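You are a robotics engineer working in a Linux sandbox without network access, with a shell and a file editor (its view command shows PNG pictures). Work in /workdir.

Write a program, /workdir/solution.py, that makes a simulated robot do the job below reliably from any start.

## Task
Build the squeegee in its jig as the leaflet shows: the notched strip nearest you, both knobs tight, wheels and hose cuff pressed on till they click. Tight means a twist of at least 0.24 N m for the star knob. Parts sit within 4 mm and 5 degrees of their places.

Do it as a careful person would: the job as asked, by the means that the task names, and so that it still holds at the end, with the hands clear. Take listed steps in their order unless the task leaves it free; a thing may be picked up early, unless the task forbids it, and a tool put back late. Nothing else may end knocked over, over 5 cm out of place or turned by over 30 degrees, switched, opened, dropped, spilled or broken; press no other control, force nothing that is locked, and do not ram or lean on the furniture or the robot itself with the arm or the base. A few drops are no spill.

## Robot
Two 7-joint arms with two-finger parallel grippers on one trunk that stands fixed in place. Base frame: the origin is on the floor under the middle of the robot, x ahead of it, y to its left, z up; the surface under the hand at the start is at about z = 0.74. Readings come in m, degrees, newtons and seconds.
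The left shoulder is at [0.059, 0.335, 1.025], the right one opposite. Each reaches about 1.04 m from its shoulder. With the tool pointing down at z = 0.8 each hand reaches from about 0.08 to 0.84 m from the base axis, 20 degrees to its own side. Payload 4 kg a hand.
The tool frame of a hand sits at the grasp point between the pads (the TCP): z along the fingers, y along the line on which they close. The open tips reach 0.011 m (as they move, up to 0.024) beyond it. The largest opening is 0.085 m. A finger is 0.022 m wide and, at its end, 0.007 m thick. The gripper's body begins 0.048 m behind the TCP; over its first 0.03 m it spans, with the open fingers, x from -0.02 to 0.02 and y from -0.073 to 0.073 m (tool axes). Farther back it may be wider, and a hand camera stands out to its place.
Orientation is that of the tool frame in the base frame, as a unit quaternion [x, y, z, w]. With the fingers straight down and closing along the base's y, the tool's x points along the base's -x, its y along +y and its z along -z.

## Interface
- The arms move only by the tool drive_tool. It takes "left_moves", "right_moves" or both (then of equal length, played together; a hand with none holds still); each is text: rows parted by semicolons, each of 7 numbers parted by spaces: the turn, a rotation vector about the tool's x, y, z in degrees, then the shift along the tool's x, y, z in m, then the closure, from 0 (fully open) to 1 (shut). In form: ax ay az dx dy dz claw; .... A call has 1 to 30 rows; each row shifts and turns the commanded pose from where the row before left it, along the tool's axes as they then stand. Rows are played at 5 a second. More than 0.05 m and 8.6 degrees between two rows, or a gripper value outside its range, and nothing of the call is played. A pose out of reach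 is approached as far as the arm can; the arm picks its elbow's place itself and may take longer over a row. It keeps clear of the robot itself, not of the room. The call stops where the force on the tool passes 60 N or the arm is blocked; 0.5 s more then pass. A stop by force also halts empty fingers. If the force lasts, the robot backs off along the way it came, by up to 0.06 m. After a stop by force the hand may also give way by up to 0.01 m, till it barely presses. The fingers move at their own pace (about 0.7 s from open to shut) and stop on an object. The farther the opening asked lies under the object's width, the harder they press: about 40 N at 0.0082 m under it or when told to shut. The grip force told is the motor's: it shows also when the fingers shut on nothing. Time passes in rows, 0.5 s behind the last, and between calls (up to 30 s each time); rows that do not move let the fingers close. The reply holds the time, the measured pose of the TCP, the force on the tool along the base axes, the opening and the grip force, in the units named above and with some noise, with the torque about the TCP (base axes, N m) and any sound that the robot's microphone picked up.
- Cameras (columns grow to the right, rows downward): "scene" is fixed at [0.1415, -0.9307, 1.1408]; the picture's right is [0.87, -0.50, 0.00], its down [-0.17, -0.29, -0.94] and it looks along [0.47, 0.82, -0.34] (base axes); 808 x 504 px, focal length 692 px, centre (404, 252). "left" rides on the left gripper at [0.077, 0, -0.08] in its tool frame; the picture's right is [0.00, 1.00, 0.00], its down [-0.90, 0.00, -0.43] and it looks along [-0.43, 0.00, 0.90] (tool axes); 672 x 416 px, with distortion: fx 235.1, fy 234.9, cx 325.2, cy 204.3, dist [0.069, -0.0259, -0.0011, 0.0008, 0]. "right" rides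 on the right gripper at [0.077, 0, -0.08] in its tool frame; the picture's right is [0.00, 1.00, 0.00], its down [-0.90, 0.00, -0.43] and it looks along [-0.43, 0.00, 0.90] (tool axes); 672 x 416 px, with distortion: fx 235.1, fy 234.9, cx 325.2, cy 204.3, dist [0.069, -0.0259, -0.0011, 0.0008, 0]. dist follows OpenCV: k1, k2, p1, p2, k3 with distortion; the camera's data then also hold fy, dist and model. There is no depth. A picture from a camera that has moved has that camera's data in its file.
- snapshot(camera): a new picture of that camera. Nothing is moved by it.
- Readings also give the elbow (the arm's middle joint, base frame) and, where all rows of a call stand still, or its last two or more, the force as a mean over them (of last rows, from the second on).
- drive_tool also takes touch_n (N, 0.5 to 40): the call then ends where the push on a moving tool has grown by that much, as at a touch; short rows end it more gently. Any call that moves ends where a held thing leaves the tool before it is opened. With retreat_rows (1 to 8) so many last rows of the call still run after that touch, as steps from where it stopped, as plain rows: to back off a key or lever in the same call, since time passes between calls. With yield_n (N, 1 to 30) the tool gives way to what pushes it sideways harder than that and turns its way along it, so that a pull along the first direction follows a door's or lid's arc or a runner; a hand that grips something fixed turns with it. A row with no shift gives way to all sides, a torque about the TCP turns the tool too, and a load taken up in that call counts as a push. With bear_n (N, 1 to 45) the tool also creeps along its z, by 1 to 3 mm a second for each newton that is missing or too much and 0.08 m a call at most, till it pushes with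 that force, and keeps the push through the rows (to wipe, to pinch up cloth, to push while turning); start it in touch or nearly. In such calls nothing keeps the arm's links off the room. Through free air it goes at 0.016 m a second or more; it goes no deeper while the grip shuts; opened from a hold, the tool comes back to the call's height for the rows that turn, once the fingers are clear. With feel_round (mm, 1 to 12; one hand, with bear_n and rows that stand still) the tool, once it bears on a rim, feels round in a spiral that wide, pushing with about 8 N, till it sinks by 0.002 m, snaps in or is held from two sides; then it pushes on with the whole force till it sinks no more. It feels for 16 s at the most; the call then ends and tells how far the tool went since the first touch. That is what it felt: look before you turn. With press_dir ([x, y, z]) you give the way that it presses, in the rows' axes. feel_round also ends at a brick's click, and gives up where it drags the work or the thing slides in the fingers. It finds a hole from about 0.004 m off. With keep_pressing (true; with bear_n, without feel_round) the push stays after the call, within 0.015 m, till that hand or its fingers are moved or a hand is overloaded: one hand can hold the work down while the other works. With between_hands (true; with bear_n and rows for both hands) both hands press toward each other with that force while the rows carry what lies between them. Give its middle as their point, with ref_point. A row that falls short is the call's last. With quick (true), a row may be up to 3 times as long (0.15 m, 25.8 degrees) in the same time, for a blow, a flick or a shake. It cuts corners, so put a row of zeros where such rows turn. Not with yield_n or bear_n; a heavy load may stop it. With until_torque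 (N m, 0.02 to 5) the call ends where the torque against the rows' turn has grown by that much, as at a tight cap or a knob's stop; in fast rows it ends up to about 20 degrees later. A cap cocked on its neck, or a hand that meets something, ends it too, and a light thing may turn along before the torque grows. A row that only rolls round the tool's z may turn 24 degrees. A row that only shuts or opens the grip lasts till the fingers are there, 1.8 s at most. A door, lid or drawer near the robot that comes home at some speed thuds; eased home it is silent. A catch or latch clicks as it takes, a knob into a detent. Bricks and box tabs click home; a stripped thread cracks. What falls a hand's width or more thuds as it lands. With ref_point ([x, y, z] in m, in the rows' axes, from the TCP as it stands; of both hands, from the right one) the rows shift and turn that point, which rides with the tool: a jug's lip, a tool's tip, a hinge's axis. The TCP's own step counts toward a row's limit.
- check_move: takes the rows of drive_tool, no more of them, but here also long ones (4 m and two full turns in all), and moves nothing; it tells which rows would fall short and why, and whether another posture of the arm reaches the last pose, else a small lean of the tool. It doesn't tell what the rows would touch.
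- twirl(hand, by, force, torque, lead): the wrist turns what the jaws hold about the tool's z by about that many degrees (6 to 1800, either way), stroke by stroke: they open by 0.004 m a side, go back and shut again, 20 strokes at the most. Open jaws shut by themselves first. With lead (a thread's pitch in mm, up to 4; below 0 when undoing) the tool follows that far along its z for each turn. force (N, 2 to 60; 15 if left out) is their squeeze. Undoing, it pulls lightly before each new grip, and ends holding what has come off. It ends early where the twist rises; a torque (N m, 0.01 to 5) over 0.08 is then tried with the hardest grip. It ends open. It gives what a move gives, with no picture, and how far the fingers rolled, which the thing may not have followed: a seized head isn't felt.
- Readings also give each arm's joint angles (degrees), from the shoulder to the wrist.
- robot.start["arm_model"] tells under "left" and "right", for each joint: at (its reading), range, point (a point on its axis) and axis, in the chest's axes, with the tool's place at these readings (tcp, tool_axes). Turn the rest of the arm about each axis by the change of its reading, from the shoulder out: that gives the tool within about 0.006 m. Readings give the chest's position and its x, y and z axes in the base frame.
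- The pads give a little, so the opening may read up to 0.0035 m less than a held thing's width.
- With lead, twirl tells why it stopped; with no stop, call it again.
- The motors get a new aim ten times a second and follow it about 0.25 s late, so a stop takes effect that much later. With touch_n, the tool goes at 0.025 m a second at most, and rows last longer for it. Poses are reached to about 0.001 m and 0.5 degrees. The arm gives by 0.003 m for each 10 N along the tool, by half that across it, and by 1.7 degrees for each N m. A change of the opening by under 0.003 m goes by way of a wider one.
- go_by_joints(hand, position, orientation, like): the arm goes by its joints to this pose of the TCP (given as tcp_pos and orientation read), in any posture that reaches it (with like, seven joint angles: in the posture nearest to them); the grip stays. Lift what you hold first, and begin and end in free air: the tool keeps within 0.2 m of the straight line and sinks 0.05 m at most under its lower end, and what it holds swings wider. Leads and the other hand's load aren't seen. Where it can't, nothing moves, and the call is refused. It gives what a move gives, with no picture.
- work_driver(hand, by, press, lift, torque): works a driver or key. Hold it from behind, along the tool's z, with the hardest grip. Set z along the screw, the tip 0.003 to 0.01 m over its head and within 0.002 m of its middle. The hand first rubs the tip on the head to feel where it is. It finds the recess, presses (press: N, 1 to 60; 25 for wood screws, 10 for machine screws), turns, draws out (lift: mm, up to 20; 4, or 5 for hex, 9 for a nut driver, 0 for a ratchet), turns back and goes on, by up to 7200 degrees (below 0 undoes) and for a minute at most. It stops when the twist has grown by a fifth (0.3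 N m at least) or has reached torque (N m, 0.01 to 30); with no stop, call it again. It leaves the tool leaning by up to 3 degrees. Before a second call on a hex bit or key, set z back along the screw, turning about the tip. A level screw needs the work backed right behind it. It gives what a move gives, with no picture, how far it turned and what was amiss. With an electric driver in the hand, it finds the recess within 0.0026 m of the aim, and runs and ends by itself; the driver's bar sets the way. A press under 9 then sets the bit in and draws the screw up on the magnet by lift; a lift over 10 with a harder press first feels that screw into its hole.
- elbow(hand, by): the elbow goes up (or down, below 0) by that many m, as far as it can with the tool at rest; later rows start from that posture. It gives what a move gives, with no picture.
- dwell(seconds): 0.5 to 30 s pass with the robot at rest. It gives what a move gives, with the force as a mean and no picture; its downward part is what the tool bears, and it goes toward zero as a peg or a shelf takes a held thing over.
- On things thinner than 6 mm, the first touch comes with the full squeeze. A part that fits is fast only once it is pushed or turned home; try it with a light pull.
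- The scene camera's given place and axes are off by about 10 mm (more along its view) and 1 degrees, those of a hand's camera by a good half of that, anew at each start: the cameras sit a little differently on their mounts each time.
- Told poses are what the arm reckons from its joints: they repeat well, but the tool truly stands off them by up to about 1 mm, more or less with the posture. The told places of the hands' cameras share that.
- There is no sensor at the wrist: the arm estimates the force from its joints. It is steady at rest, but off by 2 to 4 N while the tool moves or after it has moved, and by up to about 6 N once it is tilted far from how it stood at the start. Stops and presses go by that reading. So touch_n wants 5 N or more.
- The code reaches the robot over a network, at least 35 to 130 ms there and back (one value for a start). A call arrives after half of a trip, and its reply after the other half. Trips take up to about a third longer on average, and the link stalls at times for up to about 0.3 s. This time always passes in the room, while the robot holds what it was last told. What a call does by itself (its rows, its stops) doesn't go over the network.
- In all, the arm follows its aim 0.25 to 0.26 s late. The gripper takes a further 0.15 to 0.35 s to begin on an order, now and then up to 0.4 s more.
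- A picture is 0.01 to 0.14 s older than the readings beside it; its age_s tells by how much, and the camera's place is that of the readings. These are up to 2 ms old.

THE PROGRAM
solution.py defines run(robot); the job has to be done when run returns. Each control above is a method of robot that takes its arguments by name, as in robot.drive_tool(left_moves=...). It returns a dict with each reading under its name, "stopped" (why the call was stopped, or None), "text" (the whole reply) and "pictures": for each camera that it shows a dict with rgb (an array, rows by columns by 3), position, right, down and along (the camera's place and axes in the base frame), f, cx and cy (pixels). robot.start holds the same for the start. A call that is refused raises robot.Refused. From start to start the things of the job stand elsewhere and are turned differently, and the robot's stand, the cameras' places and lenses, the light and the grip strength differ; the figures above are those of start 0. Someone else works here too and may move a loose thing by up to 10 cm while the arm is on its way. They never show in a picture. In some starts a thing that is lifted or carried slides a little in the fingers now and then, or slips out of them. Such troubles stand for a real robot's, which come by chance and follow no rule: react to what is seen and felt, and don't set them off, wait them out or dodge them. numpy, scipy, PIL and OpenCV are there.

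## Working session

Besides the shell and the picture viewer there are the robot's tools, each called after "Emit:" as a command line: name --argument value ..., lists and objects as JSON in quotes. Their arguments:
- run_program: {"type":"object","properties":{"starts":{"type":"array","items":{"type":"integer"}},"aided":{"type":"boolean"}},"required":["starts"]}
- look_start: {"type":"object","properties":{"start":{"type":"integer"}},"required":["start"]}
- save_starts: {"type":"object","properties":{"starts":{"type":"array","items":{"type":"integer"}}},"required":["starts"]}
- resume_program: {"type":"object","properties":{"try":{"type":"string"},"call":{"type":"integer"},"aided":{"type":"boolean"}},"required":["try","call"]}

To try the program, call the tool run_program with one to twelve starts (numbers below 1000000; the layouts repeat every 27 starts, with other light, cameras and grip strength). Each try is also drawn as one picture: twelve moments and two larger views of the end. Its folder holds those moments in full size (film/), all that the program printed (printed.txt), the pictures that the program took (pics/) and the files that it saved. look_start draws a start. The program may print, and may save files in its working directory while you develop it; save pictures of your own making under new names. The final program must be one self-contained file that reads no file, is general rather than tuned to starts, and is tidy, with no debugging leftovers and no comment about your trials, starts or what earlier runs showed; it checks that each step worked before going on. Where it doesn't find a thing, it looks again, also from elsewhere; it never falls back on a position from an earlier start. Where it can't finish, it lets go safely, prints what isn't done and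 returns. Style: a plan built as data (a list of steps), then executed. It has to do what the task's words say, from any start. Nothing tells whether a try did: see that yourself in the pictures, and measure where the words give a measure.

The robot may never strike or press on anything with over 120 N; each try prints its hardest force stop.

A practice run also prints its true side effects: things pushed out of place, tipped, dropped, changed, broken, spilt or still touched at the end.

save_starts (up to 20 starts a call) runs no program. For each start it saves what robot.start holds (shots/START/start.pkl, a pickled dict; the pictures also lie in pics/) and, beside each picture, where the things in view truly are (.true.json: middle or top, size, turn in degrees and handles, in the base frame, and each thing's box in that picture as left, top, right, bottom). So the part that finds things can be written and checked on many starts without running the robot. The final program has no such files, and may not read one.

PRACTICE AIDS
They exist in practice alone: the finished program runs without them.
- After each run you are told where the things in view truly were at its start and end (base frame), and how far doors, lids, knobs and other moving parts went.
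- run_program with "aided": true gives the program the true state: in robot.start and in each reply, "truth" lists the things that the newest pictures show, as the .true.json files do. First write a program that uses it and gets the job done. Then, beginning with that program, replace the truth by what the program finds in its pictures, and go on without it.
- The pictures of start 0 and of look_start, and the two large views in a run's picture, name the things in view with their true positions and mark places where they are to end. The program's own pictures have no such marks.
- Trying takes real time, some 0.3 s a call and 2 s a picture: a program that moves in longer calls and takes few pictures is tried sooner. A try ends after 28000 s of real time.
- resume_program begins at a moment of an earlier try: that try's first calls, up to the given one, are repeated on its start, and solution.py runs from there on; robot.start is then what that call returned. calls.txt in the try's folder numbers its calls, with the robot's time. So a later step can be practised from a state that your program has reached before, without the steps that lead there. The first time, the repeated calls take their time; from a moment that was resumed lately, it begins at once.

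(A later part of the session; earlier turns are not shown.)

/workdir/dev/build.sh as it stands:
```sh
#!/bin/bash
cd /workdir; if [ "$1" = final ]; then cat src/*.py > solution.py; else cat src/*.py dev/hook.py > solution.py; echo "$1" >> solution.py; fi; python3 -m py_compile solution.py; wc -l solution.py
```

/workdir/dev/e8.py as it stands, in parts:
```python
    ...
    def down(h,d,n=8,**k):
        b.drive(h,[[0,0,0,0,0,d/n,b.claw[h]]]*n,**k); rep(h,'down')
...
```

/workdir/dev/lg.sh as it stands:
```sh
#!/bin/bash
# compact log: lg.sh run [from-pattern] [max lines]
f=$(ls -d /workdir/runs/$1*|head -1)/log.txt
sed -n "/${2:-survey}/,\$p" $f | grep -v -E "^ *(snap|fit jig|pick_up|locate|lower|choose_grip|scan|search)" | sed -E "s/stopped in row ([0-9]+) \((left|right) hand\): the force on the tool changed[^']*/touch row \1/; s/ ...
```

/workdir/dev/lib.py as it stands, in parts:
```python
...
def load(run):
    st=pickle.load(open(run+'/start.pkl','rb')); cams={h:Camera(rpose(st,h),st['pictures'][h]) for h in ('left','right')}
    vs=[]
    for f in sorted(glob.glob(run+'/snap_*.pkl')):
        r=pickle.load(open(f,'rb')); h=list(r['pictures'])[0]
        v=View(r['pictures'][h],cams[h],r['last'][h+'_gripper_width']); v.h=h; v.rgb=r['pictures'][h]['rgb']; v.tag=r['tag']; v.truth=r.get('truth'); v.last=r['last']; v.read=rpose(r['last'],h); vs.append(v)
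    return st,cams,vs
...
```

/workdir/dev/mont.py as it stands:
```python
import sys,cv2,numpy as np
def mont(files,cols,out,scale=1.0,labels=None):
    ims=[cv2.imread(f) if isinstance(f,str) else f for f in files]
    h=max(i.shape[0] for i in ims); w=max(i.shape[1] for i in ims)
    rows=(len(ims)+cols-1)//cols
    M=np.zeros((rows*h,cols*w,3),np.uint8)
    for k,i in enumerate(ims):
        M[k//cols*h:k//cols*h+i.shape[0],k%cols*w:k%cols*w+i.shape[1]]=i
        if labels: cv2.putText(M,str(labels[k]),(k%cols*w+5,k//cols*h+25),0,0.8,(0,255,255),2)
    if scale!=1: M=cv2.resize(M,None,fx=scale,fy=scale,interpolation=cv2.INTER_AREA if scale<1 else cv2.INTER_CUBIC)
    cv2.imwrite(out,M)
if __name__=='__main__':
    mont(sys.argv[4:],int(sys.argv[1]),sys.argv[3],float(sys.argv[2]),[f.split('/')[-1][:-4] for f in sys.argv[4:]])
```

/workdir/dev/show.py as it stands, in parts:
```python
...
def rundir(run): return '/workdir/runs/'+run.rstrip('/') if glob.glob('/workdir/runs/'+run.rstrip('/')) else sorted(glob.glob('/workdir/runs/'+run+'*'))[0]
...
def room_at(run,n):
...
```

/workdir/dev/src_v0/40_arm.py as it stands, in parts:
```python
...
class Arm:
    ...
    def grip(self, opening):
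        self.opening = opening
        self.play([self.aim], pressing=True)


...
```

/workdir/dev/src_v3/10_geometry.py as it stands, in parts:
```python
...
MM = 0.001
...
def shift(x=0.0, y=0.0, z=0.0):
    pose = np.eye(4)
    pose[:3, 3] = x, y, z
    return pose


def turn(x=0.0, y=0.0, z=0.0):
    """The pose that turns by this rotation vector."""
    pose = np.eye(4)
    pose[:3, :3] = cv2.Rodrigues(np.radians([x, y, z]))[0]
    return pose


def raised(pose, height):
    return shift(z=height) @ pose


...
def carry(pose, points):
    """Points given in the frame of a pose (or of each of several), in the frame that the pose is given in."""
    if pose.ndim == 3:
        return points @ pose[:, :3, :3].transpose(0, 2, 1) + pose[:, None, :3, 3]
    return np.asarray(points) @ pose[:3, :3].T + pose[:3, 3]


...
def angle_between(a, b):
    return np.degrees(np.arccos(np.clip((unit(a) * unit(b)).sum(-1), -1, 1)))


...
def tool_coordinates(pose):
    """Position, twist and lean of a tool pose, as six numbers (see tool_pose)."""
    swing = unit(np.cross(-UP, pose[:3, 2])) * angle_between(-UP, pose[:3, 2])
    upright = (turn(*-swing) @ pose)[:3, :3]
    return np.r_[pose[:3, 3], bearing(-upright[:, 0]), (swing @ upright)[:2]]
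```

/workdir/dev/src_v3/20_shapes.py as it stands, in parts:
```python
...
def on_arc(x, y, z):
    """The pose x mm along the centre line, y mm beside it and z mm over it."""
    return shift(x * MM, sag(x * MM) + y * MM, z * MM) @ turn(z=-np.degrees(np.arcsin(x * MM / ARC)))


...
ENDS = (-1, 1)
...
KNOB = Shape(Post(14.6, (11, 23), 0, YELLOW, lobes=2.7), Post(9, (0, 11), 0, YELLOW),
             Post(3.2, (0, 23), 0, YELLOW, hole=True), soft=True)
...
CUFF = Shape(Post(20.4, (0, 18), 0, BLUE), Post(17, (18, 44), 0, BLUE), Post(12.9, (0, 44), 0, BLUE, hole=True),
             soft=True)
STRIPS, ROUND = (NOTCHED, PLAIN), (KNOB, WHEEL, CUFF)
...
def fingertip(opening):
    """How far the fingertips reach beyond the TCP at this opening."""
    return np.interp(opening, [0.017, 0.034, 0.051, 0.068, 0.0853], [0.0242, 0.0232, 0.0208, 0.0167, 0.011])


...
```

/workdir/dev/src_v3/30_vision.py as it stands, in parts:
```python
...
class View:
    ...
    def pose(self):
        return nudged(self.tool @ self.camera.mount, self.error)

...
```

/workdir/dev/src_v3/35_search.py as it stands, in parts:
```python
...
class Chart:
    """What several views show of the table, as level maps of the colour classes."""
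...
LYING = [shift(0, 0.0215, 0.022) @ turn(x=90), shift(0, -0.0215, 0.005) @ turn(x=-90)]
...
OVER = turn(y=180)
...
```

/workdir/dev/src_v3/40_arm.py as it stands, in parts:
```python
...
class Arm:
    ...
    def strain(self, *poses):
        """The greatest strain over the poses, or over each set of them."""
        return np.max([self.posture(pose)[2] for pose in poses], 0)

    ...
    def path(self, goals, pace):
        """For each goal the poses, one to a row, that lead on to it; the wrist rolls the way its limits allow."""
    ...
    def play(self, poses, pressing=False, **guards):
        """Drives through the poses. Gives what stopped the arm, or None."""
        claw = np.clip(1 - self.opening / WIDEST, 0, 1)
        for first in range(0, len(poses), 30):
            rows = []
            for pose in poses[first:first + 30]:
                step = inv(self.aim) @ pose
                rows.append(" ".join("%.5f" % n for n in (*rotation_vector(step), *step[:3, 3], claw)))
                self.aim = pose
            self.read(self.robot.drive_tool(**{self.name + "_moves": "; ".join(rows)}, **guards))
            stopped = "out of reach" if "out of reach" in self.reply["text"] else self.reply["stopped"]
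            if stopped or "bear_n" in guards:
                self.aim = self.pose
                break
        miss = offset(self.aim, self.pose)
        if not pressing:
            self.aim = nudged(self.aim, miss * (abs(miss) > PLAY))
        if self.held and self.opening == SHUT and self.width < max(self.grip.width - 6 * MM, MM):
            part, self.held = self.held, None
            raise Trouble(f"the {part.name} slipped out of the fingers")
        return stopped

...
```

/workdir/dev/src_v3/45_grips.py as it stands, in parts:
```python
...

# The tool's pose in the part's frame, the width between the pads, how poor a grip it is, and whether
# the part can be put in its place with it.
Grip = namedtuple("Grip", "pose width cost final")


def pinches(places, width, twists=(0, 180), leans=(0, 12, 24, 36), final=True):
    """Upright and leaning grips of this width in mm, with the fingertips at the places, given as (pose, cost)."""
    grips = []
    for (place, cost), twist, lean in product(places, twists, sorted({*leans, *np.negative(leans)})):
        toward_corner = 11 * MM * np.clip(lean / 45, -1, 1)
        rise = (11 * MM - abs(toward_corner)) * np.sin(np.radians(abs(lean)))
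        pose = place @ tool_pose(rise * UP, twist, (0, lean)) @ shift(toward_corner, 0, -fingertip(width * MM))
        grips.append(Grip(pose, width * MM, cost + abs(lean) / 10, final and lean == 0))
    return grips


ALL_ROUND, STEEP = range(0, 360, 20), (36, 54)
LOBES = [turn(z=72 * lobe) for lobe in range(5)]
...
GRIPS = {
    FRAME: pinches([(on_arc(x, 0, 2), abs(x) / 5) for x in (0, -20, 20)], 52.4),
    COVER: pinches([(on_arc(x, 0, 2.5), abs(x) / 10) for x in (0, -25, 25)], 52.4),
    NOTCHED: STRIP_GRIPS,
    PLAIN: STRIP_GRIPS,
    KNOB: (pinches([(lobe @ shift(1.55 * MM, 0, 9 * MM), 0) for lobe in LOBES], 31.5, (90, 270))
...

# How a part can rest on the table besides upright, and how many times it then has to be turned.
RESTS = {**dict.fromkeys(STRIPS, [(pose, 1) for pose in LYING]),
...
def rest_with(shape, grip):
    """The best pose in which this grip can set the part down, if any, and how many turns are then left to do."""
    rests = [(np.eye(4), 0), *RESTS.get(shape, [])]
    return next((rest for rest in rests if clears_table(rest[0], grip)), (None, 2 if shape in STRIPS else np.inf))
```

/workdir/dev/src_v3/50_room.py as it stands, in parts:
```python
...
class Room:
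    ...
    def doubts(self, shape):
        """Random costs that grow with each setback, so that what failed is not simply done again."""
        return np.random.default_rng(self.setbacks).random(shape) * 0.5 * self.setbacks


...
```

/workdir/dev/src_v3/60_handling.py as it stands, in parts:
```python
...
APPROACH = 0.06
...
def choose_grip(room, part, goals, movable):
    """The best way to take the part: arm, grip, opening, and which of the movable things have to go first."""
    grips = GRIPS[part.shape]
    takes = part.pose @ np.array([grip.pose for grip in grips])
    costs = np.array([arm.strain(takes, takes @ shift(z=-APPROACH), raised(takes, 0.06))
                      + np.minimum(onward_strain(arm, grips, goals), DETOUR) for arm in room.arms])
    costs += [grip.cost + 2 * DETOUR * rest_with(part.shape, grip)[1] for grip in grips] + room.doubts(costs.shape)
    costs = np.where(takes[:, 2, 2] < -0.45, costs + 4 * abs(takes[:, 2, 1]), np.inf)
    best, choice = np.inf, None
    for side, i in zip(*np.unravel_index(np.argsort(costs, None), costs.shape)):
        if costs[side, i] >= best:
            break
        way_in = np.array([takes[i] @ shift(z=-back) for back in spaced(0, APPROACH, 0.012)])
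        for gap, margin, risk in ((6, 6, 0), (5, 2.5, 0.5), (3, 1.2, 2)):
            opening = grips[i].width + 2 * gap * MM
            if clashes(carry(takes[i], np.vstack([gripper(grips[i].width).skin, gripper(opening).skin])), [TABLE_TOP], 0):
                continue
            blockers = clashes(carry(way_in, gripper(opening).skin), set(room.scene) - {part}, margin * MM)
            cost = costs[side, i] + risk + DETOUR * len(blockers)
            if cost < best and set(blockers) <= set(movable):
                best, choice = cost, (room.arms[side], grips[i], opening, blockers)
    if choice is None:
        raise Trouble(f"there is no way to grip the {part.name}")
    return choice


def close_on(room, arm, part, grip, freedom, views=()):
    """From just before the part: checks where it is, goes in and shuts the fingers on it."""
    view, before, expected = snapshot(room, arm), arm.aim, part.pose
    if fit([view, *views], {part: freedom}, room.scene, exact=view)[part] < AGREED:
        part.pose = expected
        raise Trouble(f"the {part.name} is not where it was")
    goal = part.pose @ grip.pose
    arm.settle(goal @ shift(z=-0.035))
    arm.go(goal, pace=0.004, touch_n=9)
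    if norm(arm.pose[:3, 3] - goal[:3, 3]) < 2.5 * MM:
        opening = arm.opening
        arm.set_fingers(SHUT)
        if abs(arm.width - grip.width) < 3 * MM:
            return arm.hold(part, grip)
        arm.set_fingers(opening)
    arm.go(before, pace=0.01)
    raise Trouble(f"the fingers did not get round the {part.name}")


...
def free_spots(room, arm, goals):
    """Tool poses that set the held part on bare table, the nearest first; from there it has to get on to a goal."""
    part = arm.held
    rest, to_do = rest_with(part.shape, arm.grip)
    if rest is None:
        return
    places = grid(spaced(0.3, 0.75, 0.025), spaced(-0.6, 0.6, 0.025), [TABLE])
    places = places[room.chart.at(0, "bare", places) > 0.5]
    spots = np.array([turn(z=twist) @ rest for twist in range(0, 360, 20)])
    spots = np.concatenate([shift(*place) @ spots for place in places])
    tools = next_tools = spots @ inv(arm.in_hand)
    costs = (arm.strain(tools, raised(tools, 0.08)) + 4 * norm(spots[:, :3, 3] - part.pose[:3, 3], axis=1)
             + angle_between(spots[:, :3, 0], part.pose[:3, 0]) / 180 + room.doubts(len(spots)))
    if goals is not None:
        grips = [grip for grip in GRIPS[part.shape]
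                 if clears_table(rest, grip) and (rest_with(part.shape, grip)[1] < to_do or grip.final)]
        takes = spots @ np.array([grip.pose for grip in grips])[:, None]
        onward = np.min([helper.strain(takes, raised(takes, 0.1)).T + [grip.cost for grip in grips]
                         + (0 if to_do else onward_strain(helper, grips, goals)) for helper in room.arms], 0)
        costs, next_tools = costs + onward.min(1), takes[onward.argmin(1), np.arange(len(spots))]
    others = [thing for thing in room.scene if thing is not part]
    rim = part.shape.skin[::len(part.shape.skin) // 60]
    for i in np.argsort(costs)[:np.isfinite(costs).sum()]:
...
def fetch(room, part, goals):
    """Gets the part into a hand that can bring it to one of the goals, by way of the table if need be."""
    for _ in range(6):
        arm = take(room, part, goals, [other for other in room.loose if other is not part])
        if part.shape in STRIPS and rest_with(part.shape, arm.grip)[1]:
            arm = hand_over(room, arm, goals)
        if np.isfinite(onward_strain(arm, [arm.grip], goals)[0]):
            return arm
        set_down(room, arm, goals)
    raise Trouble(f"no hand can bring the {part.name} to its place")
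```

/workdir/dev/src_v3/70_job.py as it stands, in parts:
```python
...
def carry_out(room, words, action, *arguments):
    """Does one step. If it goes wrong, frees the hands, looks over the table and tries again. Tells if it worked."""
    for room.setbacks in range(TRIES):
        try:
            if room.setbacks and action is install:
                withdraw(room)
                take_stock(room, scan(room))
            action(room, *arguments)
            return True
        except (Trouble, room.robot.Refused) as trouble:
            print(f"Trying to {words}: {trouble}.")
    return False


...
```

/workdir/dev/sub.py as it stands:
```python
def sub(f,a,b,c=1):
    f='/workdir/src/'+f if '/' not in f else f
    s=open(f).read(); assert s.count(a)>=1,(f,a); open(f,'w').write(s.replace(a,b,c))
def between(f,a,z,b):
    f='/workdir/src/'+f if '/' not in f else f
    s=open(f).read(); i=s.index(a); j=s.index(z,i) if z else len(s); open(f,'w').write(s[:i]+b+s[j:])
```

```bash
cd /workdir; cat > dev/w2.py <<'E'
import sys; sys.path.insert(0,'/workdir/dev')
from show import *
for run in sys.argv[1:]:
    run,name=run.split(':')
    N=len(glob.glob(rundir(run)+'/snap_*.pkl')); room=room_at(run,N); E=pickle.load(open(rundir(run)+'/end.pkl','rb'))
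    room.chart=Chart([]); room.chart.layers[0]={'bare':E['bare']}
    for k,p in E['poses'].items(): room.things[k].pose=p
    part=room.things[name]; print(run,part.middle*1e3,'axis',part.pose[:3,2]); room.setbacks=1
    goals=[raised(room.things['cover'].pose,.03)]
    try:
        a,g,o,b=choose_grip(room,part,goals,[x for x in room.loose if x is not part and x.name in ('cuff','first wheel','second wheel')])
        print(a.name,tool_coordinates(part.pose@g.pose)*K,g.width,o,b,rest_with(part.shape,g)[1])
        a.aim=a.pose=part.pose@g.pose; a.held,a.grip,a.in_hand=part,g,inv(g.pose); a.width=g.width; a.opening=0
        sp=list(islice(free_spots(room,a,goals),3)); print('spots',[tool_coordinates(s)*K for s in sp])
    except Trouble as e: print(e)
E
python3 dev/w2.py "021_start17:second knob" "021_start21:second knob"; dev/lg.sh 021_start15 "put_in notched" 120 | head -150
```

```text
021_start17 [599.64 -95.08 799.03] axis [-0.15  0.87  0.47]
there is no way to grip the second knob
021_start21 [ 593.25 -234.51  754.28] axis [0.21 0.9  0.39]
there is no way to grip the second knob
 put_in notched strip (t=151.1)
 take notched strip (t=151.1)
 fit notched strip 0.90 moved [ 0.64 0.8 0.79 0.24 0.28 -0.08] at [518.01 256.06 767.34] err [0.01 1.06 0.34]
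 -> left [518.56 265.63 805.82 177.91 -0.09 -0.3 ] cost 0.0 True open 0.021 []
 close_on left notched strip (t=164.3)
 fit notched strip 0.89 moved [-0.45 -1.03 -0.03 0.19 0.02 -0.05] at [517.51 254.97 767.28] err [-0.49 -0.03 0.28]
 bring_in left notched strip (t=170.6)
 [88 left t=177.2] [572.8 57.9 907.1] F [1.0, 0.5, -0.6] w 0.0 ['stopped in row 9 (left hand): the held thing left the tool; the commanded pose is now
 TROUBLE the notched strip slipped out of the fingers
 TROUBLE the notched strip slipped out of the fingers
 TROUBLE the notched strip slipped out of the fingers
 withdraw (t=177.2)
 [89 left t=178.2] [572.4 58.1 906.4] F [0.3, 0.0, -2.2] w 0.0 ['stopped in row 1 (left hand): the held thing left the tool; the commanded pose is now
 take_stock (t=228.7)
 fit cover 0.10 moved [-3.71 0.51 0. 0. -0. 0.09] at [ 512.33 -327.51 755.5 ] err [ 26.33 -12.51 0.5 ]
 fit cover 0.88 moved [-0.96 0.21 -0. -0. 0. -0.49] at [ 485.88 -315.01 755.5 ] err [-0.12 -0.01 0.5 ]
 fit cover 0.15 moved [ 5.95 2.62 0. -0. -0. 0.76] at [ 511.29 -312.55 755.5 ] err [25.29 2.45 0.5 ]
 fit notched strip 0.98 moved [ 4.65 22.27 -2.54 1.65 -0.91 -7.93] at [523.73 34.11 774.25] err [-0.27 0.11 -0.75]
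 fit notched strip 0.99 moved [-4.03 21.57 2.28 -0.54 -0.85 8.01] at [524.13 34.37 774.32] err [ 0.13 0.37 -0.68]
 fit notched strip 0.62 moved [-0.88 -6. 0.08 -8.89 0.28 7.99] at [526.19 32.28 757. ] err [ 2.19 -1.72 -18. ]
 fit notched strip 0.59 moved [ 0.93 -1.85 0.35 10.34 0.19 -7.74] at [525.72 32.33 759.98] err [ 1.72 -1.67 -15.02]
 fit notched strip 0.99 moved [-4.03 21.57 2.28 -0.54 -0.85 8.01] at [524.13 34.37 774.32] err [ 0.13 0.37 -0.68]
 fit notched strip 0.98 moved [ 4.65 22.27 -2.54 1.65 -0.91 -7.93] at [523.73 34.11 774.25] err [-0.27 0.11 -0.75]
 fit notched strip 0.59 moved [ 0.93 -1.85 0.35 10.34 0.19 -7.74] at [525.72 32.33 759.98] err [ 1.72 -1.67 -15.02]
 fit notched strip 0.62 moved [-0.88 -6. 0.08 -8.89 0.28 7.99] at [526.19 32.28 757. ] err [ 2.19 -1.72 -18. ]
 fit notched strip 0.06 moved [-7.41 0.89 -0.7 2.38 0.3 0.56] at [561.28 61.01 867.48] err [37.28 27.01 92.48]
 fit plain strip 0.98 moved [ 2.46 0.33 -4.28 -0.23 -0.1 -0.13] at [521.82 401.37 760.26] err [-0.18 0.37 -0.74]
 fit cuff 0.83 moved [ 0.28 1.38 -0. 0. 0. -0. ] at [527.73 518.89 762. ] err [-0.27 0.89 -0. ]
 fit first knob 0.85 moved [ 3.97 -1.05 0. -0. -0. -22.42] at [ 700.23 -366.78 751.5 ] err [2.23 0.22 0.5 ]
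 fit first knob 0.85 moved [ 3.13 -2.62 0. -0. 0. 24.63] at [ 699.86 -365.22 751.5 ] err [1.86 1.78 0.5 ]
 fit first knob 0.85 moved [ 1.87 -3.68 0. -0. 0. 1.41] at [ 699.92 -365.16 751.5 ] err [1.92 1.84 0.5 ]
 fit first knob 0.81 moved [ 2.05 -3.18 -0. -0. -0. 10.42] at [ 608.51 -532.86 751.5 ] err [ 1.51 -2.86 0.5 ]
 fit first knob 0.82 moved [ 0.59 -3.74 -0. -0. -0. -13.02] at [ 608.51 -532.85 751.5 ] err [ 1.51 -2.85 0.5 ]
 fit first knob 0.38 moved [-1.49 -1.56 0. 0. 0. 14.65] at [ 605.83 -530.87 751.5 ] err [-1.17 -0.87 0.5 ]
 fit second knob 0.81 moved [ 2.05 -3.18 -0. -0. -0. 10.42] at [ 608.51 -532.86 751.5 ] err [ 1.51 -2.86 0.5 ]
 fit second knob 0.82 moved [ 0.59 -3.74 -0. -0. -0. -13.02] at [ 608.51 -532.85 751.5 ] err [ 1.51 -2.85 0.5 ]
 fit second knob 0.38 moved [-1.49 -1.56 0. 0. 0. 14.65] at [ 605.83 -530.87 751.5 ] err [-1.17 -0.87 0.5 ]
 fit first wheel 0.94 moved [ 0.46 1.13 0. 0. -0. 0. ] at [ 640.42 -211.36 746.5 ] err [ 0.42 0.64 -0.5 ]
 fit first wheel 0.96 moved [ 1.61 -0.56 0. -0. -0. 0. ] at [ 674.1 -493.09 746.5 ] err [ 0.1 -0.09 -0.5 ]
 fit second wheel 0.94 moved [ 0.46 1.13 0. 0. -0. 0. ] at [ 640.42 -211.36 746.5 ] err [ 0.42 0.64 -0.5 ]
 install notched strip (t=228.7)
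 misfit [130.03 52.29] [-54.4 -46.8 34.57 89.69 11.24 23.82]
 put_in notched strip (t=228.7)
 take notched strip (t=228.7)
 fit notched strip 0.94 moved [ 0.86 1.03 0.27 0.85 -0.04 -0.32] at [524.27 33.68 775.14] err [ 0.27 -0.32 0.14]
 fit notched strip 0.85 moved [-0.06 0.63 -0.52 -0.24 -0.01 -0.08] at [523.68 34.21 775.04] err [-0.32 0.21 0.04]
 -> left [498.31 97.14 785.9 112.15 0.37 13.91] cost 0.5 False open 0.055 []
 close_on left notched strip (t=254.6)
 fit notched strip 0.88 moved [-1.02 0.08 0.12 -0.01 0.1 0.19] at [523.8 34.52 775.09] err [-0.2 0.52 0.09]
 hand_over left (t=261.6)
 fit notched strip 0.84 moved [ 0.08 -0.48 0.32 -1. -0.08 0.4 ] at [ 530.01 -123.67 928.09] err [0.01 0.33 1.09]
 close_on right notched strip (t=276.7)
 fit notched strip 0.89 moved [ 0.56 0.02 -0.12 0.09 0.19 -0.26] at [ 530.6 -123.59 927.99] err [ 0.6 0.41 -0.01]
 bring_in right notched strip (t=290.7)
 line_up right frame (t=300.7)
 fit notched strip 0.85 moved [-0.03 0.59 -4.9 1.11 -0.37 0.14] at [580.39 -10.62 824.13] err [-0.61 0.38 0.13]
 fit notched strip 0.84 moved [-0.14 0.24 -0.35 0.36 -0.08 -0.01] at [580.5 -10.45 823.72] err [-0.5 0.55 -0.28]
 fit frame 0.89 moved [-0.02 -0.09 0. -0. -0. -0.03] at [588.01 -10.78 790. ] err [ 0.01 -0.78 -0. ]
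 -> in hand [-0.17 0.84 -5.24 1.47 -0.45 0.13] move [ 1.19 -0.88 -53.47 0.7 1.39 -0.26]
 slot right (t=303.3)
 [156 right t=304.1] [591.3 -10.3 863.1] F [1.9, -0.3, -0.3] w 0.0092 []
 [157 right t=304.9] [592.1 -9.1 863.2] F [0.8, -1.7, -0.2] w 0.0092 []
 [158 right t=305.7] [590.2 -8.9 863.2] F [1.0, 0.6, 0.5] w 0.0092 []
 [159 right t=312.3] [590.5 -5.7 837. ] F [1.5, -0.6, 1.1] w 0.0092 []
 [160 right t=314.6] [590.8 -8.6 828. ] F [0.3, -0.3, 0.4] w 0.0 ['stopped in row 9 (right hand): the held thing left the tool; the commanded pose is 
 TROUBLE the notched strip slipped out of the fingers
 TROUBLE the notched strip slipped out of the fingers
 TROUBLE the notched strip slipped out of the fingers
 TROUBLE the notched strip slipped out of the fingers
 withdraw (t=314.6)
 take_stock (t=366.7)
 fit cover 0.88 moved [-1.21 0.12 -0. -0. 0. -0.44] at [ 486.12 -314.92 755.5 ] err [0.12 0.08 0.5 ]
 fit cover 0.09 moved [-3.08 -0.03 0. 0. -0. 0.05] at [ 513.01 -327.98 755.5 ] err [ 27.01 -12.98 0.5 ]
 fit cover 0.07 moved [ 3.8 -0.64 -0. -0. 0. -3.65] at [ 535.2 -312.33 755.5 ] err [49.2 2.67 0.5 ]
 fit notched strip 0.94 moved [-3.08 -4.88 5.16 -0.18 0.27 1.92] at [580.77 -9.34 769.68] err [-0.23 -0.34 -1.32]
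 fit notched strip 0.01 moved [ 0.16 -1. -1.19 -3.52 0.84 0.44] at [1009.31 -499.51 752.81] err [ 428.31 -490.51 -18.19]
 fit notched strip 0.01 moved [ 0.24 0.02 0.11 -0.79 1.06 0.62] at [1009.83 -500.76 752.8 ] err [ 428.83 -491.76 -18.2 ]
 fit notched strip 0.01 moved [ 0.29 -0.79 -0.77 0.86 -0.68 0.74] at [1010.9 -499.77 755.63] err [ 429.9 -490.77 -15.37]
 fit notched strip 0.01 moved [-0.37 0.65 -0.67 -0.49 -0.97 -0.97] at [1009.33 -499.16 753.69] err [ 428.33 -490.16 -17.31]
 fit notched strip 0.01 moved [ 0.24 0.02 0.11 -0.79 1.06 0.62] at [1009.83 -500.76 752.8 ] err [ 428.83 -491.76 -18.2 ]
 fit notched strip 0.01 moved [ 0.16 -1. -1.19 -3.52 0.84 0.44] at [1009.31 -499.51 752.81] err [ 428.31 -490.51 -18.19]
 fit notched strip 0.01 moved [-0.37 0.65 -0.67 -0.49 -0.97 -0.97] at [1009.33 -499.16 753.69] err [ 428.33 -490.16 -17.31]
 fit notched strip 0.01 moved [ 0.29 -0.79 -0.77 0.86 -0.68 0.74] at [1010.9 -499.77 755.63] err [ 429.9 -490.77 -15.37]
 fit notched strip 0.01 moved [ 0.11 -0.07 -0.01 -0.02 -0.21 0.27] at [1017.48 -544.93 752.41] err [ 436.48 -535.93 -18.59]
 fit notched strip 0.01 moved [-0.41 -0.46 0.48 0.41 -0.96 -1.07] at [1016.96 -544.12 751.86] err [ 435.96 -535.12 -19.14]
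 fit notched strip 0.01 moved [-0.12 -0.09 1.31 -4.36 -0.24 -0.35] at [1015.58 -545.53 752.96] err [ 434.58 -536.53 -18.04]
 fit notched strip 0.02 moved [ 0.1 -2.76 -0.12 -1.51 -0.57 0.27] at [1017.61 -544.91 756.71] err [ 436.61 -535.91 -14.29]
 fit notched strip 0.01 moved [-0.41 -0.46 0.48 0.41 -0.96 -1.07] at [1016.96 -544.12 751.86] err [ 435.96 -535.12 -19.14]
 fit notched strip 0.01 moved [ 0.11 -0.07 -0.01 -0.02 -0.21 0.27] at [1017.48 -544.93 752.41] err [ 436.48 -535.93 -18.59]
 fit notched strip 0.02 moved [ 0.1 -2.76 -0.12 -1.51 -0.57 0.27] at [1017.61 -544.91 756.71] err [ 436.61 -535.91 -14.29]
 fit notched strip 0.01 moved [-0.12 -0.09 1.31 -4.36 -0.24 -0.35] at [1015.58 -545.53 752.96] err [ 434.58 -536.53 -18.04]
 fit notched strip 0.01 moved [ 0.17 -0.99 2.38 4.59 0.78 0.48] at [1003.5 -448.18 749.79] err [ 422.5 -439.18 -21.21]
 fit notched strip 0.01 moved [-0.25 -4.13 -4.09 -2.1 0.46 -0.65] at [1001.28 -448. 749.13] err [ 420.28 -439. -21.87]
 fit notched strip 0.00 moved [ 0.08 -1.2 1.26 0.01 0.21 0.2 ] at [1006.27 -447.58 755.73] err [ 425.27 -438.58 -15.27]
 fit notched strip 0.06 moved [ 2.92 0.47 -2.93 -1.32 1.32 -2.32] at [1007.44 -444.23 753.56] err [ 426.44 -435.23 -17.44]
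 fit notched strip 0.01 moved [-0.25 -4.13 -4.09 -2.1 0.46 -0.65] at [1001.28 -448. 749.13] err [ 420.28 -439. -21.87]
 fit notched strip 0.01 moved [ 0.17 -0.99 2.38 4.59 0.78 0.48] at [1003.5 -448.18 749.79] err [ 422.5 -439.18 -21.21]
 fit notched strip 0.06 moved [ 2.92 0.47 -2.93 -1.32 1.32 -2.32] at [1007.44 -444.23 753.56] err [ 426.44 -435.23 -17.44]
 fit notched strip 0.00 moved [ 0.08 -1.2 1.26 0.01 0.21 0.2 ] at [1006.27 -447.58 755.73] err [ 425.27 -438.58 -15.27]
 fit notched strip 0.94 moved [ -1.72 0.64 -14.18 0.41 2.53 -0.08] at [580.93 -9.39 769.98] err [-0.07 -0.39 -1.02]
 fit plain strip 0.98 moved [ 2.1 0.34 -4.31 -0.24 -0.07 -0.1 ] at [522.16 401.39 760.23] err [ 0.16 0.39 -0.77]
 fit cuff 0.82 moved [ 0.61 1.44 -0. 0. 0. 0. ] at [528.06 518.96 762. ] err [ 0.06 0.96 -0. ]
 fit first knob 0.87 moved [ 1.6 -3.52 0. -0. -0. -24.33] at [ 700.4 -366.61 751.5 ] err [2.4 0.39 0.5 ]
 fit first knob 0.86 moved [ 0. -3.92 0. -0. 0. 22.79] at [ 700.08 -365.04 751.5 ] err [2.08 1.96 0.5 ]
 fit first knob 0.87 moved [-1.59 -3.62 0. -0. 0. -0.64] at [ 700.09 -365.05 751.5 ] err [2.09 1.95 0.5 ]
 fit first knob 0.83 moved [-0.14 -5.62 -0. -0. 0. 11.38] at [ 608.76 -532.84 751.5 ] err [ 1.76 -2.84 0.5 ]
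 fit first knob 0.84 moved [ -2.41 -5.09 -0. -0. -0. -12.01] at [ 608.77 -532.83 751.5 ] err [ 1.77 -2.83 0.5 ]
 fit first knob 0.29 moved [-0.18 -0.95 0. -0. 0. 2.89] at [ 608.99 -527.16 751.5 ] err [1.99 2.84 0.5 ]
 fit second knob 0.83 moved [-0.14 -5.62 -0. -0. 0. 11.38] at [ 608.76 -532.84 751.5 ] err [ 1.76 -2.84 0.5 ]
 fit second knob 0.84 moved [ -2.41 -5.09 -0. -0. -0. -12.01] at [ 608.77 -532.83 751.5 ] err [ 1.77 -2.83 0.5 ]
 fit second knob 0.29 moved [-0.18 -0.95 0. -0. 0. 2.89] at [ 608.99 -527.16 751.5 ] err [1.99 2.84 0.5 ]
 fit first wheel 0.93 moved [ 0.4 1.41 0. 0. -0. -0. ] at [ 640.42 -211.1 746.5 ] err [ 0.42 0.9 -0.5 ]
 fit first wheel 0.95 moved [ 1.76 -0.49 0. -0. -0. 0. ] at [ 674.24 -493.05 746.5 ] err [ 0.24 -0.05 -0.5 ]
 fit second wheel 0.93 moved [ 0.4 1.41 0. 0. -0. -0. ] at [ 640.42 -211.1 746.5 ] err [ 0.42 0.9 -0.5 ]
 install notched strip (t=366.7)
 misfit [1.56 1.52] [-1.54 0.06 -0.84 -0.18 0.27 0.13]
 fit notched strip 0.87 moved [-0.44 -0.33 1.02 -0.47 -0.03 0.07] at [580.62 -8.91 770.78] err [-0.38 0.09 -0.22]
 misfit [2.06 1.07] [-1.97 -0.26 0.18 -0.65 0.24 0.2 ]
 install plain strip (t=390.1)
 misfit [606.41 10.44] [-402.52 -98.71 -10.31 -0.25 0.12 -84.89]
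```

```bash
cd /workdir; cp -r src dev/src_v3b; python3 - <<'E'
import sys; sys.path.insert(0,'dev')
from sub import *
sub('45_grips.py','''# The tool's pose in the part's frame, the width between the pads, how poor a grip it is, and whether
# the part can be put in its place with it.
Grip = namedtuple("Grip", "pose width cost final")


def pinches(places, width, twists=(0, 180), leans=(0, 12, 24, 36), final=True):''','''# The tool's pose in the part's frame, the width between the pads and how much less it may turn out to be,
# how poor a grip it is, and whether the part can be put in its place with it.
Grip = namedtuple("Grip", "pose width leeway cost final")


def pinches(places, width, twists=(0, 180), leans=(0, 12, 24, 36), final=True, leeway=3):''')
sub('45_grips.py','grips.append(Grip(pose, width * MM, cost + abs(lean) / 10, final and lean == 0))','grips.append(Grip(pose, width * MM, leeway * MM, cost + abs(lean) / 10, final and lean == 0))')
between('45_grips.py','# How a part can rest on the table besides',None,'''
def makeshift_grips(part):
    """Grips across a part that lies awkwardly, which serve only to bring it to a free spot."""
    if part.shape in ROUND:
        cuts = [inv(part.pose) @ shift(*part.middle) @ turn(z=twist) for twist in range(0, 180, 15)]
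    else:
        cuts = [on_arc(x, 0, 0) @ turn(x=roll) for x in (0, -30, 30) for roll in range(0, 360, 15)]
    grips = []
    for cut in cuts:
        body = carry(inv(cut), part.shape.skin)
        body = body[abs(body[:, 0]) < 11 * MM]
        near, far = (body[np.argmax(body @ [0, side, 0.05])] / MM for side in ENDS)
        width, lowest, askew = far[1] - near[1], min(near[2], far[2]), abs(near[2] - far[2])
        places = [(cut @ shift(0, (near[1] + far[1]) / 2 * MM, tip * MM), 12 + cost + 10 * askew / width)
                  for tip, cost in ((lowest - 8, 0), (lowest - 3, 1), (lowest - 3 + askew / 2, 4))]
        grips += pinches(places, width, leans=(0, 20), final=False, leeway=0.45 * width)
    return grips


# How a part can rest on the table besides upright, and how many times it then has to be turned.
RESTS = {**dict.fromkeys(STRIPS, [*((pose, 1) for pose in LYING), (shift(z=43 * MM) @ OVER, 2)]),
         KNOB: [*((shift(z=14.4 * MM) @ turn(y=-90) @ lobe, 1) for lobe in LOBES), (shift(z=23 * MM) @ OVER, 2)],
         CUFF: [*((shift(z=20.4 * MM) @ turn(y=90) @ turn(z=twist), 1) for twist in ALL_ROUND),
                (shift(z=44 * MM) @ OVER, 2)]}
UNSETTLED = 3


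def clears_table(rest, grip):
    camera_side, closing, fingers = (rest @ grip.pose)[2, :3]
    return camera_side > -0.62 and abs(closing) < 0.15 and fingers < -0.5


def rest_with(shape, grip):
    """The best pose in which this grip can set the part down, and how many turns are then left to do."""
    for rest, to_do in [(np.eye(4), 0), *RESTS.get(shape, [])]:
        if clears_table(rest, grip):
            return rest, to_do
    rest = OVER @ inv(grip.pose)
    middle, lowest = carry(rest, np.mean(shape.bounds, 0)), carry(rest, shape.skin)[:, 2].min()
    return shift(*-middle[:2], -min(lowest, -fingertip(grip.width))) @ rest, UNSETTLED
''')
sub('40_arm.py','self.width < max(self.grip.width - 6 * MM, MM)','self.width < max(self.grip.width - 2 * self.grip.leeway, MM)')
sub('60_handling.py','    grips = GRIPS[part.shape]\n','    grips = GRIPS[part.shape] + makeshift_grips(part)\n')
sub('60_handling.py','if abs(arm.width - grip.width) < 3 * MM:','if -grip.leeway < arm.width - grip.width < 3 * MM:')
sub('60_handling.py','''    if rest is None:
        return
''','')
sub('60_handling.py','    if goals is not None:\n','    if goals is not None and to_do < UNSETTLED:\n')
sub('60_handling.py','if part.shape in STRIPS and rest_with(part.shape, arm.grip)[1]:','if part.shape in STRIPS and 0 < rest_with(part.shape, arm.grip)[1] < UNSETTLED:')
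E
time python3 dev/w2.py "021_start17:second knob" "021_start21:second knob"; cat dev/fakelib.py
```

```text
021_start17 [599.64 -95.08 799.03] axis [-0.15  0.87  0.47]
right [599.02 -91.75 826.09 -75.    -0.   -20.  ] 0.03239576820395121 0.03839576820395121 [] 0
spots [array([486.62,  54.36, 767.26, -56.56,  -4.79,  41.65]), array([478.86, -23.37, 767.26, -76.56,  -4.79,  41.65]), array([467.98,  34.58, 767.26, -36.56,  -4.79,  41.65])]
021_start21 [ 593.25 -234.51  754.28] axis [0.21 0.9  0.39]
right [ 596.94 -233.91  767.47  165.     -0.    -20.  ] 0.030730730800134953 0.04273073080013495 [] 1
spots []
# kinematic stand-in for the robot: tests the planning only
import sys,pickle,glob,time,inspect as insp,traceback
exec(''.join(open(f).read() for f in sorted(glob.glob('/workdir/src/*.py'))))
np.set_printoptions(precision=0,suppress=True,linewidth=170); K=np.array([1e3]*3+[1]*3)
L=pickle.load(open('/workdir/dev/layouts.pkl','rb')); LOG=[]; VERB=len(sys.argv)==2
class Robot:
    Refused=type('R',(Exception,),{})
    def __init__(s,k):
        s.start=pickle.load(open(f'/workdir/shots/{k}/start.pkl','rb')); s.r=dict(s.start,stopped=None,text='snap'); s.t=0; s.room=None
    def put(s,h,T):
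        a=s.room.arms[h=='right']; r=s.r=dict(s.r); r[h+'_tcp_pos']=T[:3,3]; r[h+'_orientation']=Rotation.from_matrix(T[:3,:3]).as_quat()
        roll,head,_=a.posture(T); r[h+'_joint angles']=PARKED_JOINTS[:6]+[-a.side*roll]
        r[h+'_elbow']=T[:3,3]-HAND*T[:3,2]-.3*np.array([np.cos(np.radians(head)),np.sin(np.radians(head)),0]); return r
    def drive_tool(s,**k):
        h='left' if 'left_moves' in k else 'right'; T=s.room.arms[h=='right'].pose
        for row in k[h+'_moves'].split(';'):
            n=[float(x) for x in row.split()]; assert norm(n[:3])<8.6 and norm(n[3:6])<.05,n; T=T@shift(*n[3:6])@turn(*n[:3]); s.t+=.2
        s.t+=.7; r=s.put(h,T); w=WIDEST*(1-n[6])
        if n[6]==1: w=next((f.frame.f_locals['grip'].width for f in insp.stack(0) if f.function=='close_on'),r[h+'_gripper_width'])
        r[h+'_gripper_width']=w; return r
    def go_by_joints(s,hand,position,orientation,like):
        T=shift(*position); T[:3,:3]=Rotation.from_quat(orientation).as_matrix(); LOG.append('JOINTS'); return s.put(hand,T)
    def twirl(s,**k): return dict(s.r,text='rose to the torque asked for')
class V:
    def __init__(s,arm): s.pose=arm.pose@arm.camera.mount; s.error=0
def snapshot(room,arm): return V(arm)
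def fit(views,slacks,*a,**k): return {t:1 for t in slacks}
def best_fit(*a,**k): return True
def take_stock(room,views): pass
def survey(room):
    E=L[room.k]; SH=dict(THINGS,leaflet=LEAFLET,rack=RACK)
    for n,p in E['poses'].items(): room.things[n].pose=p
    room.chart=Chart([]); room.chart.layers[0]={'bare':E['bare']}; room.chart.table_spots=np.zeros((3,3))
    for a in room.arms: park(room,a)
def wrapf(name,note):
    f=globals()[name]
    def g(*a,**k):
        t=time.time(); r=f(*a,**k); x=note(r,*a); LOG.append(x+('(%ds)'%(time.time()-t) if time.time()-t>4 else '')); return r
    globals()[name]=g
short=lambda n:''.join(w[:2] for w in n.split())
wrapf('choose_grip',lambda r,room,p,*a:'%s:%s%.1f%s%s'%(short(p.name),r[0].name[0].upper(),r[1].cost,'' if r[2]-r[1].width>.011 else '/tight%d'%round((r[2]-r[1].width)*500),[b.name for b in r[3]] or ''))
wrapf('set_down',lambda r,room,arm,*a:'DOWN%s'%(arm.pose[:2,3]*100))
wrapf('hand_over',lambda r,room,g,*a:'HAND%s g%.1f'%(tool_coordinates(r.pose)*K,r.grip.cost))
PLAN[0]=(PLAN[0][0],survey); _R=Room; TRIES=2
_travel=travel
def travel(room,a,goals):
    goals=iter(goals); seen=[]
    def tee():
        for g in goals: seen.append(g); yield g
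    try: return _travel(room,a,tee())
    except Trouble:
        LOG.append('\n   aim %s post %s goals %d'%(tool_coordinates(a.aim)*K,np.array(a.posture(a.aim)),len(seen)))
        for g in seen[:12:5]:
            for lv in (max(g[2,3],a.aim[2,3]),.9,1.0):
                P=sum(a.path([a.lifted(a.aim,lv-a.aim[2,3]),a.lifted(g,lv-g[2,3]),g],.03),[])
                LOG.append('\n   goal %s roll %d lv %d %s %s'%(tool_coordinates(g)*K,a.posture(g)[0],lv*1e3,''.join('.' if np.isfinite(x) else 'X' for x in a.strain(P)),[t.name for t in clashes(a.bulk(P),[room.other(a).hand,*room.around(a.held)],.012)]))
        raise
real	0m7.894s
user	0m7.863s
sys	0m0.140s
```

```bash
cd /workdir; python3 - <<'E'
import sys; sys.path.insert(0,'dev')
from sub import *
between('45_grips.py',"# The tool's pose in the part's frame, the width","    \"\"\"Upright and leaning",'''# The tool's pose in the part's frame, the width between the pads, how poor a grip it is, and whether the part can
# be put in its place with it. A makeshift grip may turn out much narrower, and has its own way to set the part down.
Grip = namedtuple("Grip", "pose width cost final leeway rest", defaults=(3 * MM, None))


def pinches(places, width, twists=(0, 180), leans=(0, 12, 24, 36), final=True):
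''')
sub('45_grips.py','grips.append(Grip(pose, width * MM, leeway * MM, cost + abs(lean) / 10, final and lean == 0))','grips.append(Grip(pose, width * MM, cost + abs(lean) / 10, final and lean == 0))')
between('45_grips.py','    grips = []\n    for cut in cuts:','# How a part can rest','''    grips = []
    for cut in cuts:
        body = carry(inv(cut), part.shape.skin)
        between_pads = body[abs(body[:, 0]) < 11 * MM]
        near, far = (between_pads[np.argmax(between_pads @ [0, side, 0.05])] for side in ENDS)
        width, lowest, askew = far[1] - near[1], min(near[2], far[2]), abs(near[2] - far[2])
        for tip, cost in ((lowest - 8 * MM, 0), (lowest - 3 * MM, 1), (lowest - 3 * MM + askew / 2, 4)):
            place = cut @ shift(0, (near[1] + far[1]) / 2, tip)
            rest = raised(inv(cut), -min(body[:, 2].min(), tip))
            grips += [grip._replace(leeway=0.45 * width, rest=rest) for grip in pinches(
                [(place, cost + 10 * askew / width)], width / MM, leans=(0, 20), final=False)]
    return grips


''')
between('45_grips.py','def rest_with',None,'''def rest_with(shape, grip):
    """The best pose in which this grip can set the part down, if any, and how many turns are then left to do."""
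    rests = [(np.eye(4), 0), *RESTS.get(shape, [])] if grip.rest is None else [(grip.rest, UNSETTLED)]
    return next((rest for rest in rests if clears_table(rest[0], grip)), (None, np.inf))
''')
E
time python3 dev/w2.py "021_start17:second knob" "021_start21:second knob"; (python3 dev/fake2.py "first knob" "turn(y=-67)" 10 1 & python3 dev/fake2.py "cuff" "turn(y=90)" 10 2; wait) 2>&1 | cut -c1-250
```

```text
021_start17 [599.64 -95.08 799.03] axis [-0.15  0.87  0.47]
right [600.4  -94.64 818.68 120.     0.     0.  ] 0.03335056387549125 0.04335056387549125 [] 3
spots [array([ 525.76, -174.56,  774.06,  120.  ,    0.  ,    0.  ]), array([ 600.3 , -174.17,  774.06,  160.  ,    0.  ,    0.  ]), array([ 675.76, -174.56,  774.06,  120.  ,    0.  ,    0.  ])]
021_start21 [ 593.25 -234.51  754.28] axis [0.21 0.9  0.39]
right [ 595.36 -232.4   769.1   135.      0.      0.  ] 0.033048962039213634 0.043048962039213635 [] 3
spots [array([ 627.58, -223.51,  769.1 ,  120.  ,    0.  ,    0.  ]), array([ 627.93, -224.48,  769.1 ,  100.  ,    0.  ,    0.  ]), array([ 651.91, -247.72,  769.1 ,  140.  ,    0.  ,    0.  ])]
12 cpu=11 at [453. -60.] 117 fikn:R5.4 DOWN[53. -9.] fikn:R0.0 OK
21 cpu=14 at [ 332. -221.] -123 cu:R0.0 DOWN[ 41. -26.] cu:R3.6 DOWN[ 45. -26.] cu:R0.0 OK
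13 cpu=10 at [490.  43.] -170 fikn:L5.4 DOWN[44. -0.] fikn:R0.0 OK
7 cpu=13 at [ 547. -306.] 155 cu:L5.4 DOWN[ 53. -17.] cu:R0.0 OK
21 cpu=17 at [447. -49.] -131 fikn:R5.4 DOWN[46. -6.] 
   aim [461. -60. 805.  80.  -0.  54.] post [-151.   49.    2.] goals 12 
   goal [ 362. -148.  812. -100.    0.    0.] roll 48 lv 812 ...............XXXXXXX.......... [] 
   goal [ 362. -148.  812. -100.    0.    0.] roll 48 lv 900 XXXX................................. [] 
   goal [ 362. -148.  812. -100.    0.    0.] roll 48 lv 1000 XXXXXXXXX............XXXXXXXXXXXXXXXX....... [] 
   goal [ 332. -160.  816. -120.    0.    0.] roll 27 lv 815 ...............XXXXX......... [] 
   goal [ 332. -160.  816. -120.    0.    0.] roll 27 lv 900 XXXX.............................. [] 
   goal [ 332. -160.  816. -120.    0.    0.] roll 27 lv 1000 XXXXXXXXX...........XXXXXXXXXXXXXXXX..... [] 
   goal [ 412. -207.  812.  180.    0.    0.] roll -19 lv 812 ...................... [] 
   goal [ 412. -207.  812.  180.    0.    0.] roll -19 lv 900 XXXX....................... [] 
   goal [ 412. -207.  812.  180.    0.    0.] roll -19 lv 1000 XXXXXXXXX.............XX.......... [] !! there is no free way for the right hand
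19 cpu=9 at [ 498. -277.] -85 fikn:R3.6 DOWN[ 49. -23.] fikn:R0.0 OK
17 cpu=22 at [528. 115.] -11 cu:L0.0 DOWN[46. 14.] cu:R3.6 DOWN[47. 11.] cu:L0.0 OK
1 cpu=11 at [433. -12.] 173 fikn:R5.4 DOWN[49. -2.] fikn:R0.0 OK
19 cpu=10 at [ 432. -304.] 169 fikn:L5.4 DOWN[ 46. -17.] fikn:R0.0 OK
17 cpu=20 at [489.  -4.] -39 cu:L0.0 DOWN[48.  1.] cu:R3.6 DOWN[48.  1.] cu:L0.0 OK
11 cpu=7 at [369. 121.] 99 fikn:L5.4 DOWN[49.  6.] fikn:R0.0 OK
13 cpu=14 at [580. 373.] -165 fikn:L0.0 DOWN[60. 39.] fikn:L3.6 DOWN[59. 33.] fikn:L0.0 OK
23 cpu=25 at [438. 386.] 169 cu:L0.0 DOWN[48. 39.] cu:L3.6 DOWN[45. 41.] cu:L0.0 OK
18 cpu=12 at [ 528. -386.] 50 fikn:R3.6 DOWN[ 52. -45.] fikn:R0.0 OK
19 cpu=24 at [ 643. -340.] 37 cu:R0.0 DOWN[ 63. -34.] cu:R3.6 DOWN[ 60. -31.] cu:R0.0 OK
13 cpu=16 at [689. 332.] 135 fikn:L3.6/tight5 DOWN[68. 33.] fikn:L0.0 OK
25 cpu=15 at [582. -86.] -174 cu:L5.4 DOWN[61. -7.] cu:R0.0 OK
5 cpu=17 at [316. 188.] 164 cu:L0.0 DOWN[36. 16.] cu:L3.6 DOWN[40. 16.] cu:L0.0 OK
7 cpu=18 at [ 709. -107.] -9 cu:R0.0 DOWN[ 70. -26.] cu:R3.6 DOWN[ 69. -29.] cu:R0.0 OK
23 cpu=13 at [ 416. -275.] 65 cu:R3.6 DOWN[48. -8.] cu:L0.0 OK
real	0m6.091s
user	0m6.192s
sys	0m0.060s
```

```bash
cd /workdir; python3 - <<'E'
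import sys; sys.path.insert(0,'dev')
from sub import *
sub('60_handling.py','''    costs = (arm.strain(tools, raised(tools, 0.08)) + 4 * norm(spots[:, :3, 3] - part.pose[:3, 3], axis=1)
             + angle_between(spots[:, :3, 0], part.pose[:3, 0]) / 180 + room.doubts(len(spots)))''','''    costs = (arm.strain(tools, raised(tools, 0.08), raised(tools, 0.04) @ shift(z=-APPROACH)) + room.doubts(len(spots))
             + 4 * norm(spots[:, :3, 3] - part.pose[:3, 3], axis=1) + angle_between(spots[:, :3, 0], part.pose[:3, 0]) / 180)''')
sub('70_job.py','''        except (Trouble, room.robot.Refused) as trouble:
            print(f"Trying to {words}: {trouble}.")''','''        except (Trouble, room.robot.Refused, ArithmeticError, ValueError, LookupError, cv2.error) as trouble:
            print(f"Trying to {words}: {trouble}.")''')
E
(python3 dev/fake2.py "first knob" "turn(y=-67)" 12 1 & python3 dev/fake2.py "first wheel" "turn(y=90)" 12 2; wait) 2>&1 | cut -c1-250
```

```text
21 cpu=3 at [ 341. -208.] -123 fiwh:R0.0 DOWN[ 40. -18.] fiwh:R3.6 DOWN[ 41. -22.] fiwh:R0.0 OK
7 cpu=4 at [ 561. -312.] 155 fiwh:L5.4 DOWN[ 53. -17.] fiwh:R0.0 OK
12 cpu=12 at [453. -60.] 117 fikn:R5.4 DOWN[53. -9.] fikn:R0.0 OK
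17 cpu=5 at [512. 119.] -11 fiwh:R0.0 DOWN[50. 13.] fiwh:R5.4 DOWN[48.  5.] fiwh:R0.0 OK
17 cpu=5 at [477.   6.] -39 fiwh:L0.0 DOWN[47.  0.] fiwh:R3.6 DOWN[48. -4.] fiwh:R0.0 OK
23 cpu=3 at [454. 383.] 169 fiwh:L0.0 DOWN[45. 37.] fiwh:L3.6 DOWN[49. 35.] fiwh:L0.0 OK
13 cpu=11 at [490.  43.] -170 fikn:L5.4 DOWN[44. -0.] fikn:R0.0 OK
19 cpu=2 at [ 630. -350.] 37 fiwh:R0.0 DOWN[ 62. -33.] fiwh:R5.4 DOWN[ 64. -27.] fiwh:R0.0 OK
25 cpu=5 at [597. -85.] -174 cu:L1.2 DOWN[74. 17.] fiwh:L5.4 DOWN[58. -5.] fiwh:R0.0 OK
5 cpu=2 at [ 555. -252.] 36 fiwh:R0.0 DOWN[ 55. -27.] fiwh:R3.6 DOWN[ 57. -31.] fiwh:R0.0 OK
13 cpu=2 at [ 409. -289.] 65 fiwh:R5.4 DOWN[ 45. -35.] fiwh:R0.0 OK
1 cpu=3 at [ 592. -348.] 7 fiwh:R0.0 DOWN[ 58. -35.] fiwh:R0.0 DOWN[ 57. -35.] fiwh:R5.4 DOWN[ 61. -29.] fiwh:R0.0 OK
21 cpu=3 at [357. -44.] 175 fiwh:R0.0 DOWN[37. -5.] fiwh:R3.6 DOWN[40. -9.] fiwh:R0.0 OK
21 cpu=20 at [447. -49.] -131 fikn:R5.4 DOWN[43. -4.](6s) fikn:R0.0 OK
20 cpu=3 at [ 332. -183.] 3 fiwh:R5.4 DOWN[ 42. -19.] fiwh:R0.0 OK
19 cpu=11 at [ 498. -277.] -85 fikn:R3.6 DOWN[ 49. -23.] fikn:R0.0 OK
1 cpu=9 at [433. -12.] 173 fikn:R5.4 DOWN[48. -4.] fikn:R0.0 OK
19 cpu=10 at [ 432. -304.] 169 fikn:L5.4 DOWN[ 46. -17.] fikn:R0.0 OK
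11 cpu=7 at [369. 121.] 99 fikn:L5.4 DOWN[53. 12.] fikn:R0.0 OK
13 cpu=13 at [580. 373.] -165 fikn:L0.0 DOWN[60. 39.] fikn:L3.6 DOWN[59. 33.] fikn:L0.0 OK
18 cpu=10 at [ 528. -386.] 50 fikn:R3.6 DOWN[ 52. -45.] fikn:R0.0 OK
13 cpu=14 at [689. 332.] 135 fikn:L3.6/tight5 DOWN[68. 33.] fikn:L0.0 OK
8 cpu=11 
   aim [530. 336. 999.   0.   0.  -0.] post [180.   0.  inf] goals 1 
   goal [ 460.  500. 1000.  110.    0.    0.] roll -92 lv 1000 XX.........................................XXXXX............................... [] 
   goal [ 460.  500. 1000.  110.    0.    0.] roll -92 lv 900 XX.........................................XXXXX............................... [] 
   goal [ 460.  500. 1000.  110.    0.    0.] roll -92 lv 1000 XX.........................................XXXXX............................... [] JOINTS at [ 447. -436.] 52 fikn:R3.6 DOWN[ 44. -50.] fikn:R0.0 OK
12 cpu=13 at [411. 135.] 109 fikn:L5.4 DOWN[50. 14.] fikn:R0.0 OK
```

```bash
cd /workdir; dev/build.sh 'DROPS=3; TRIES=5'
```

```text
1761 solution.py
```

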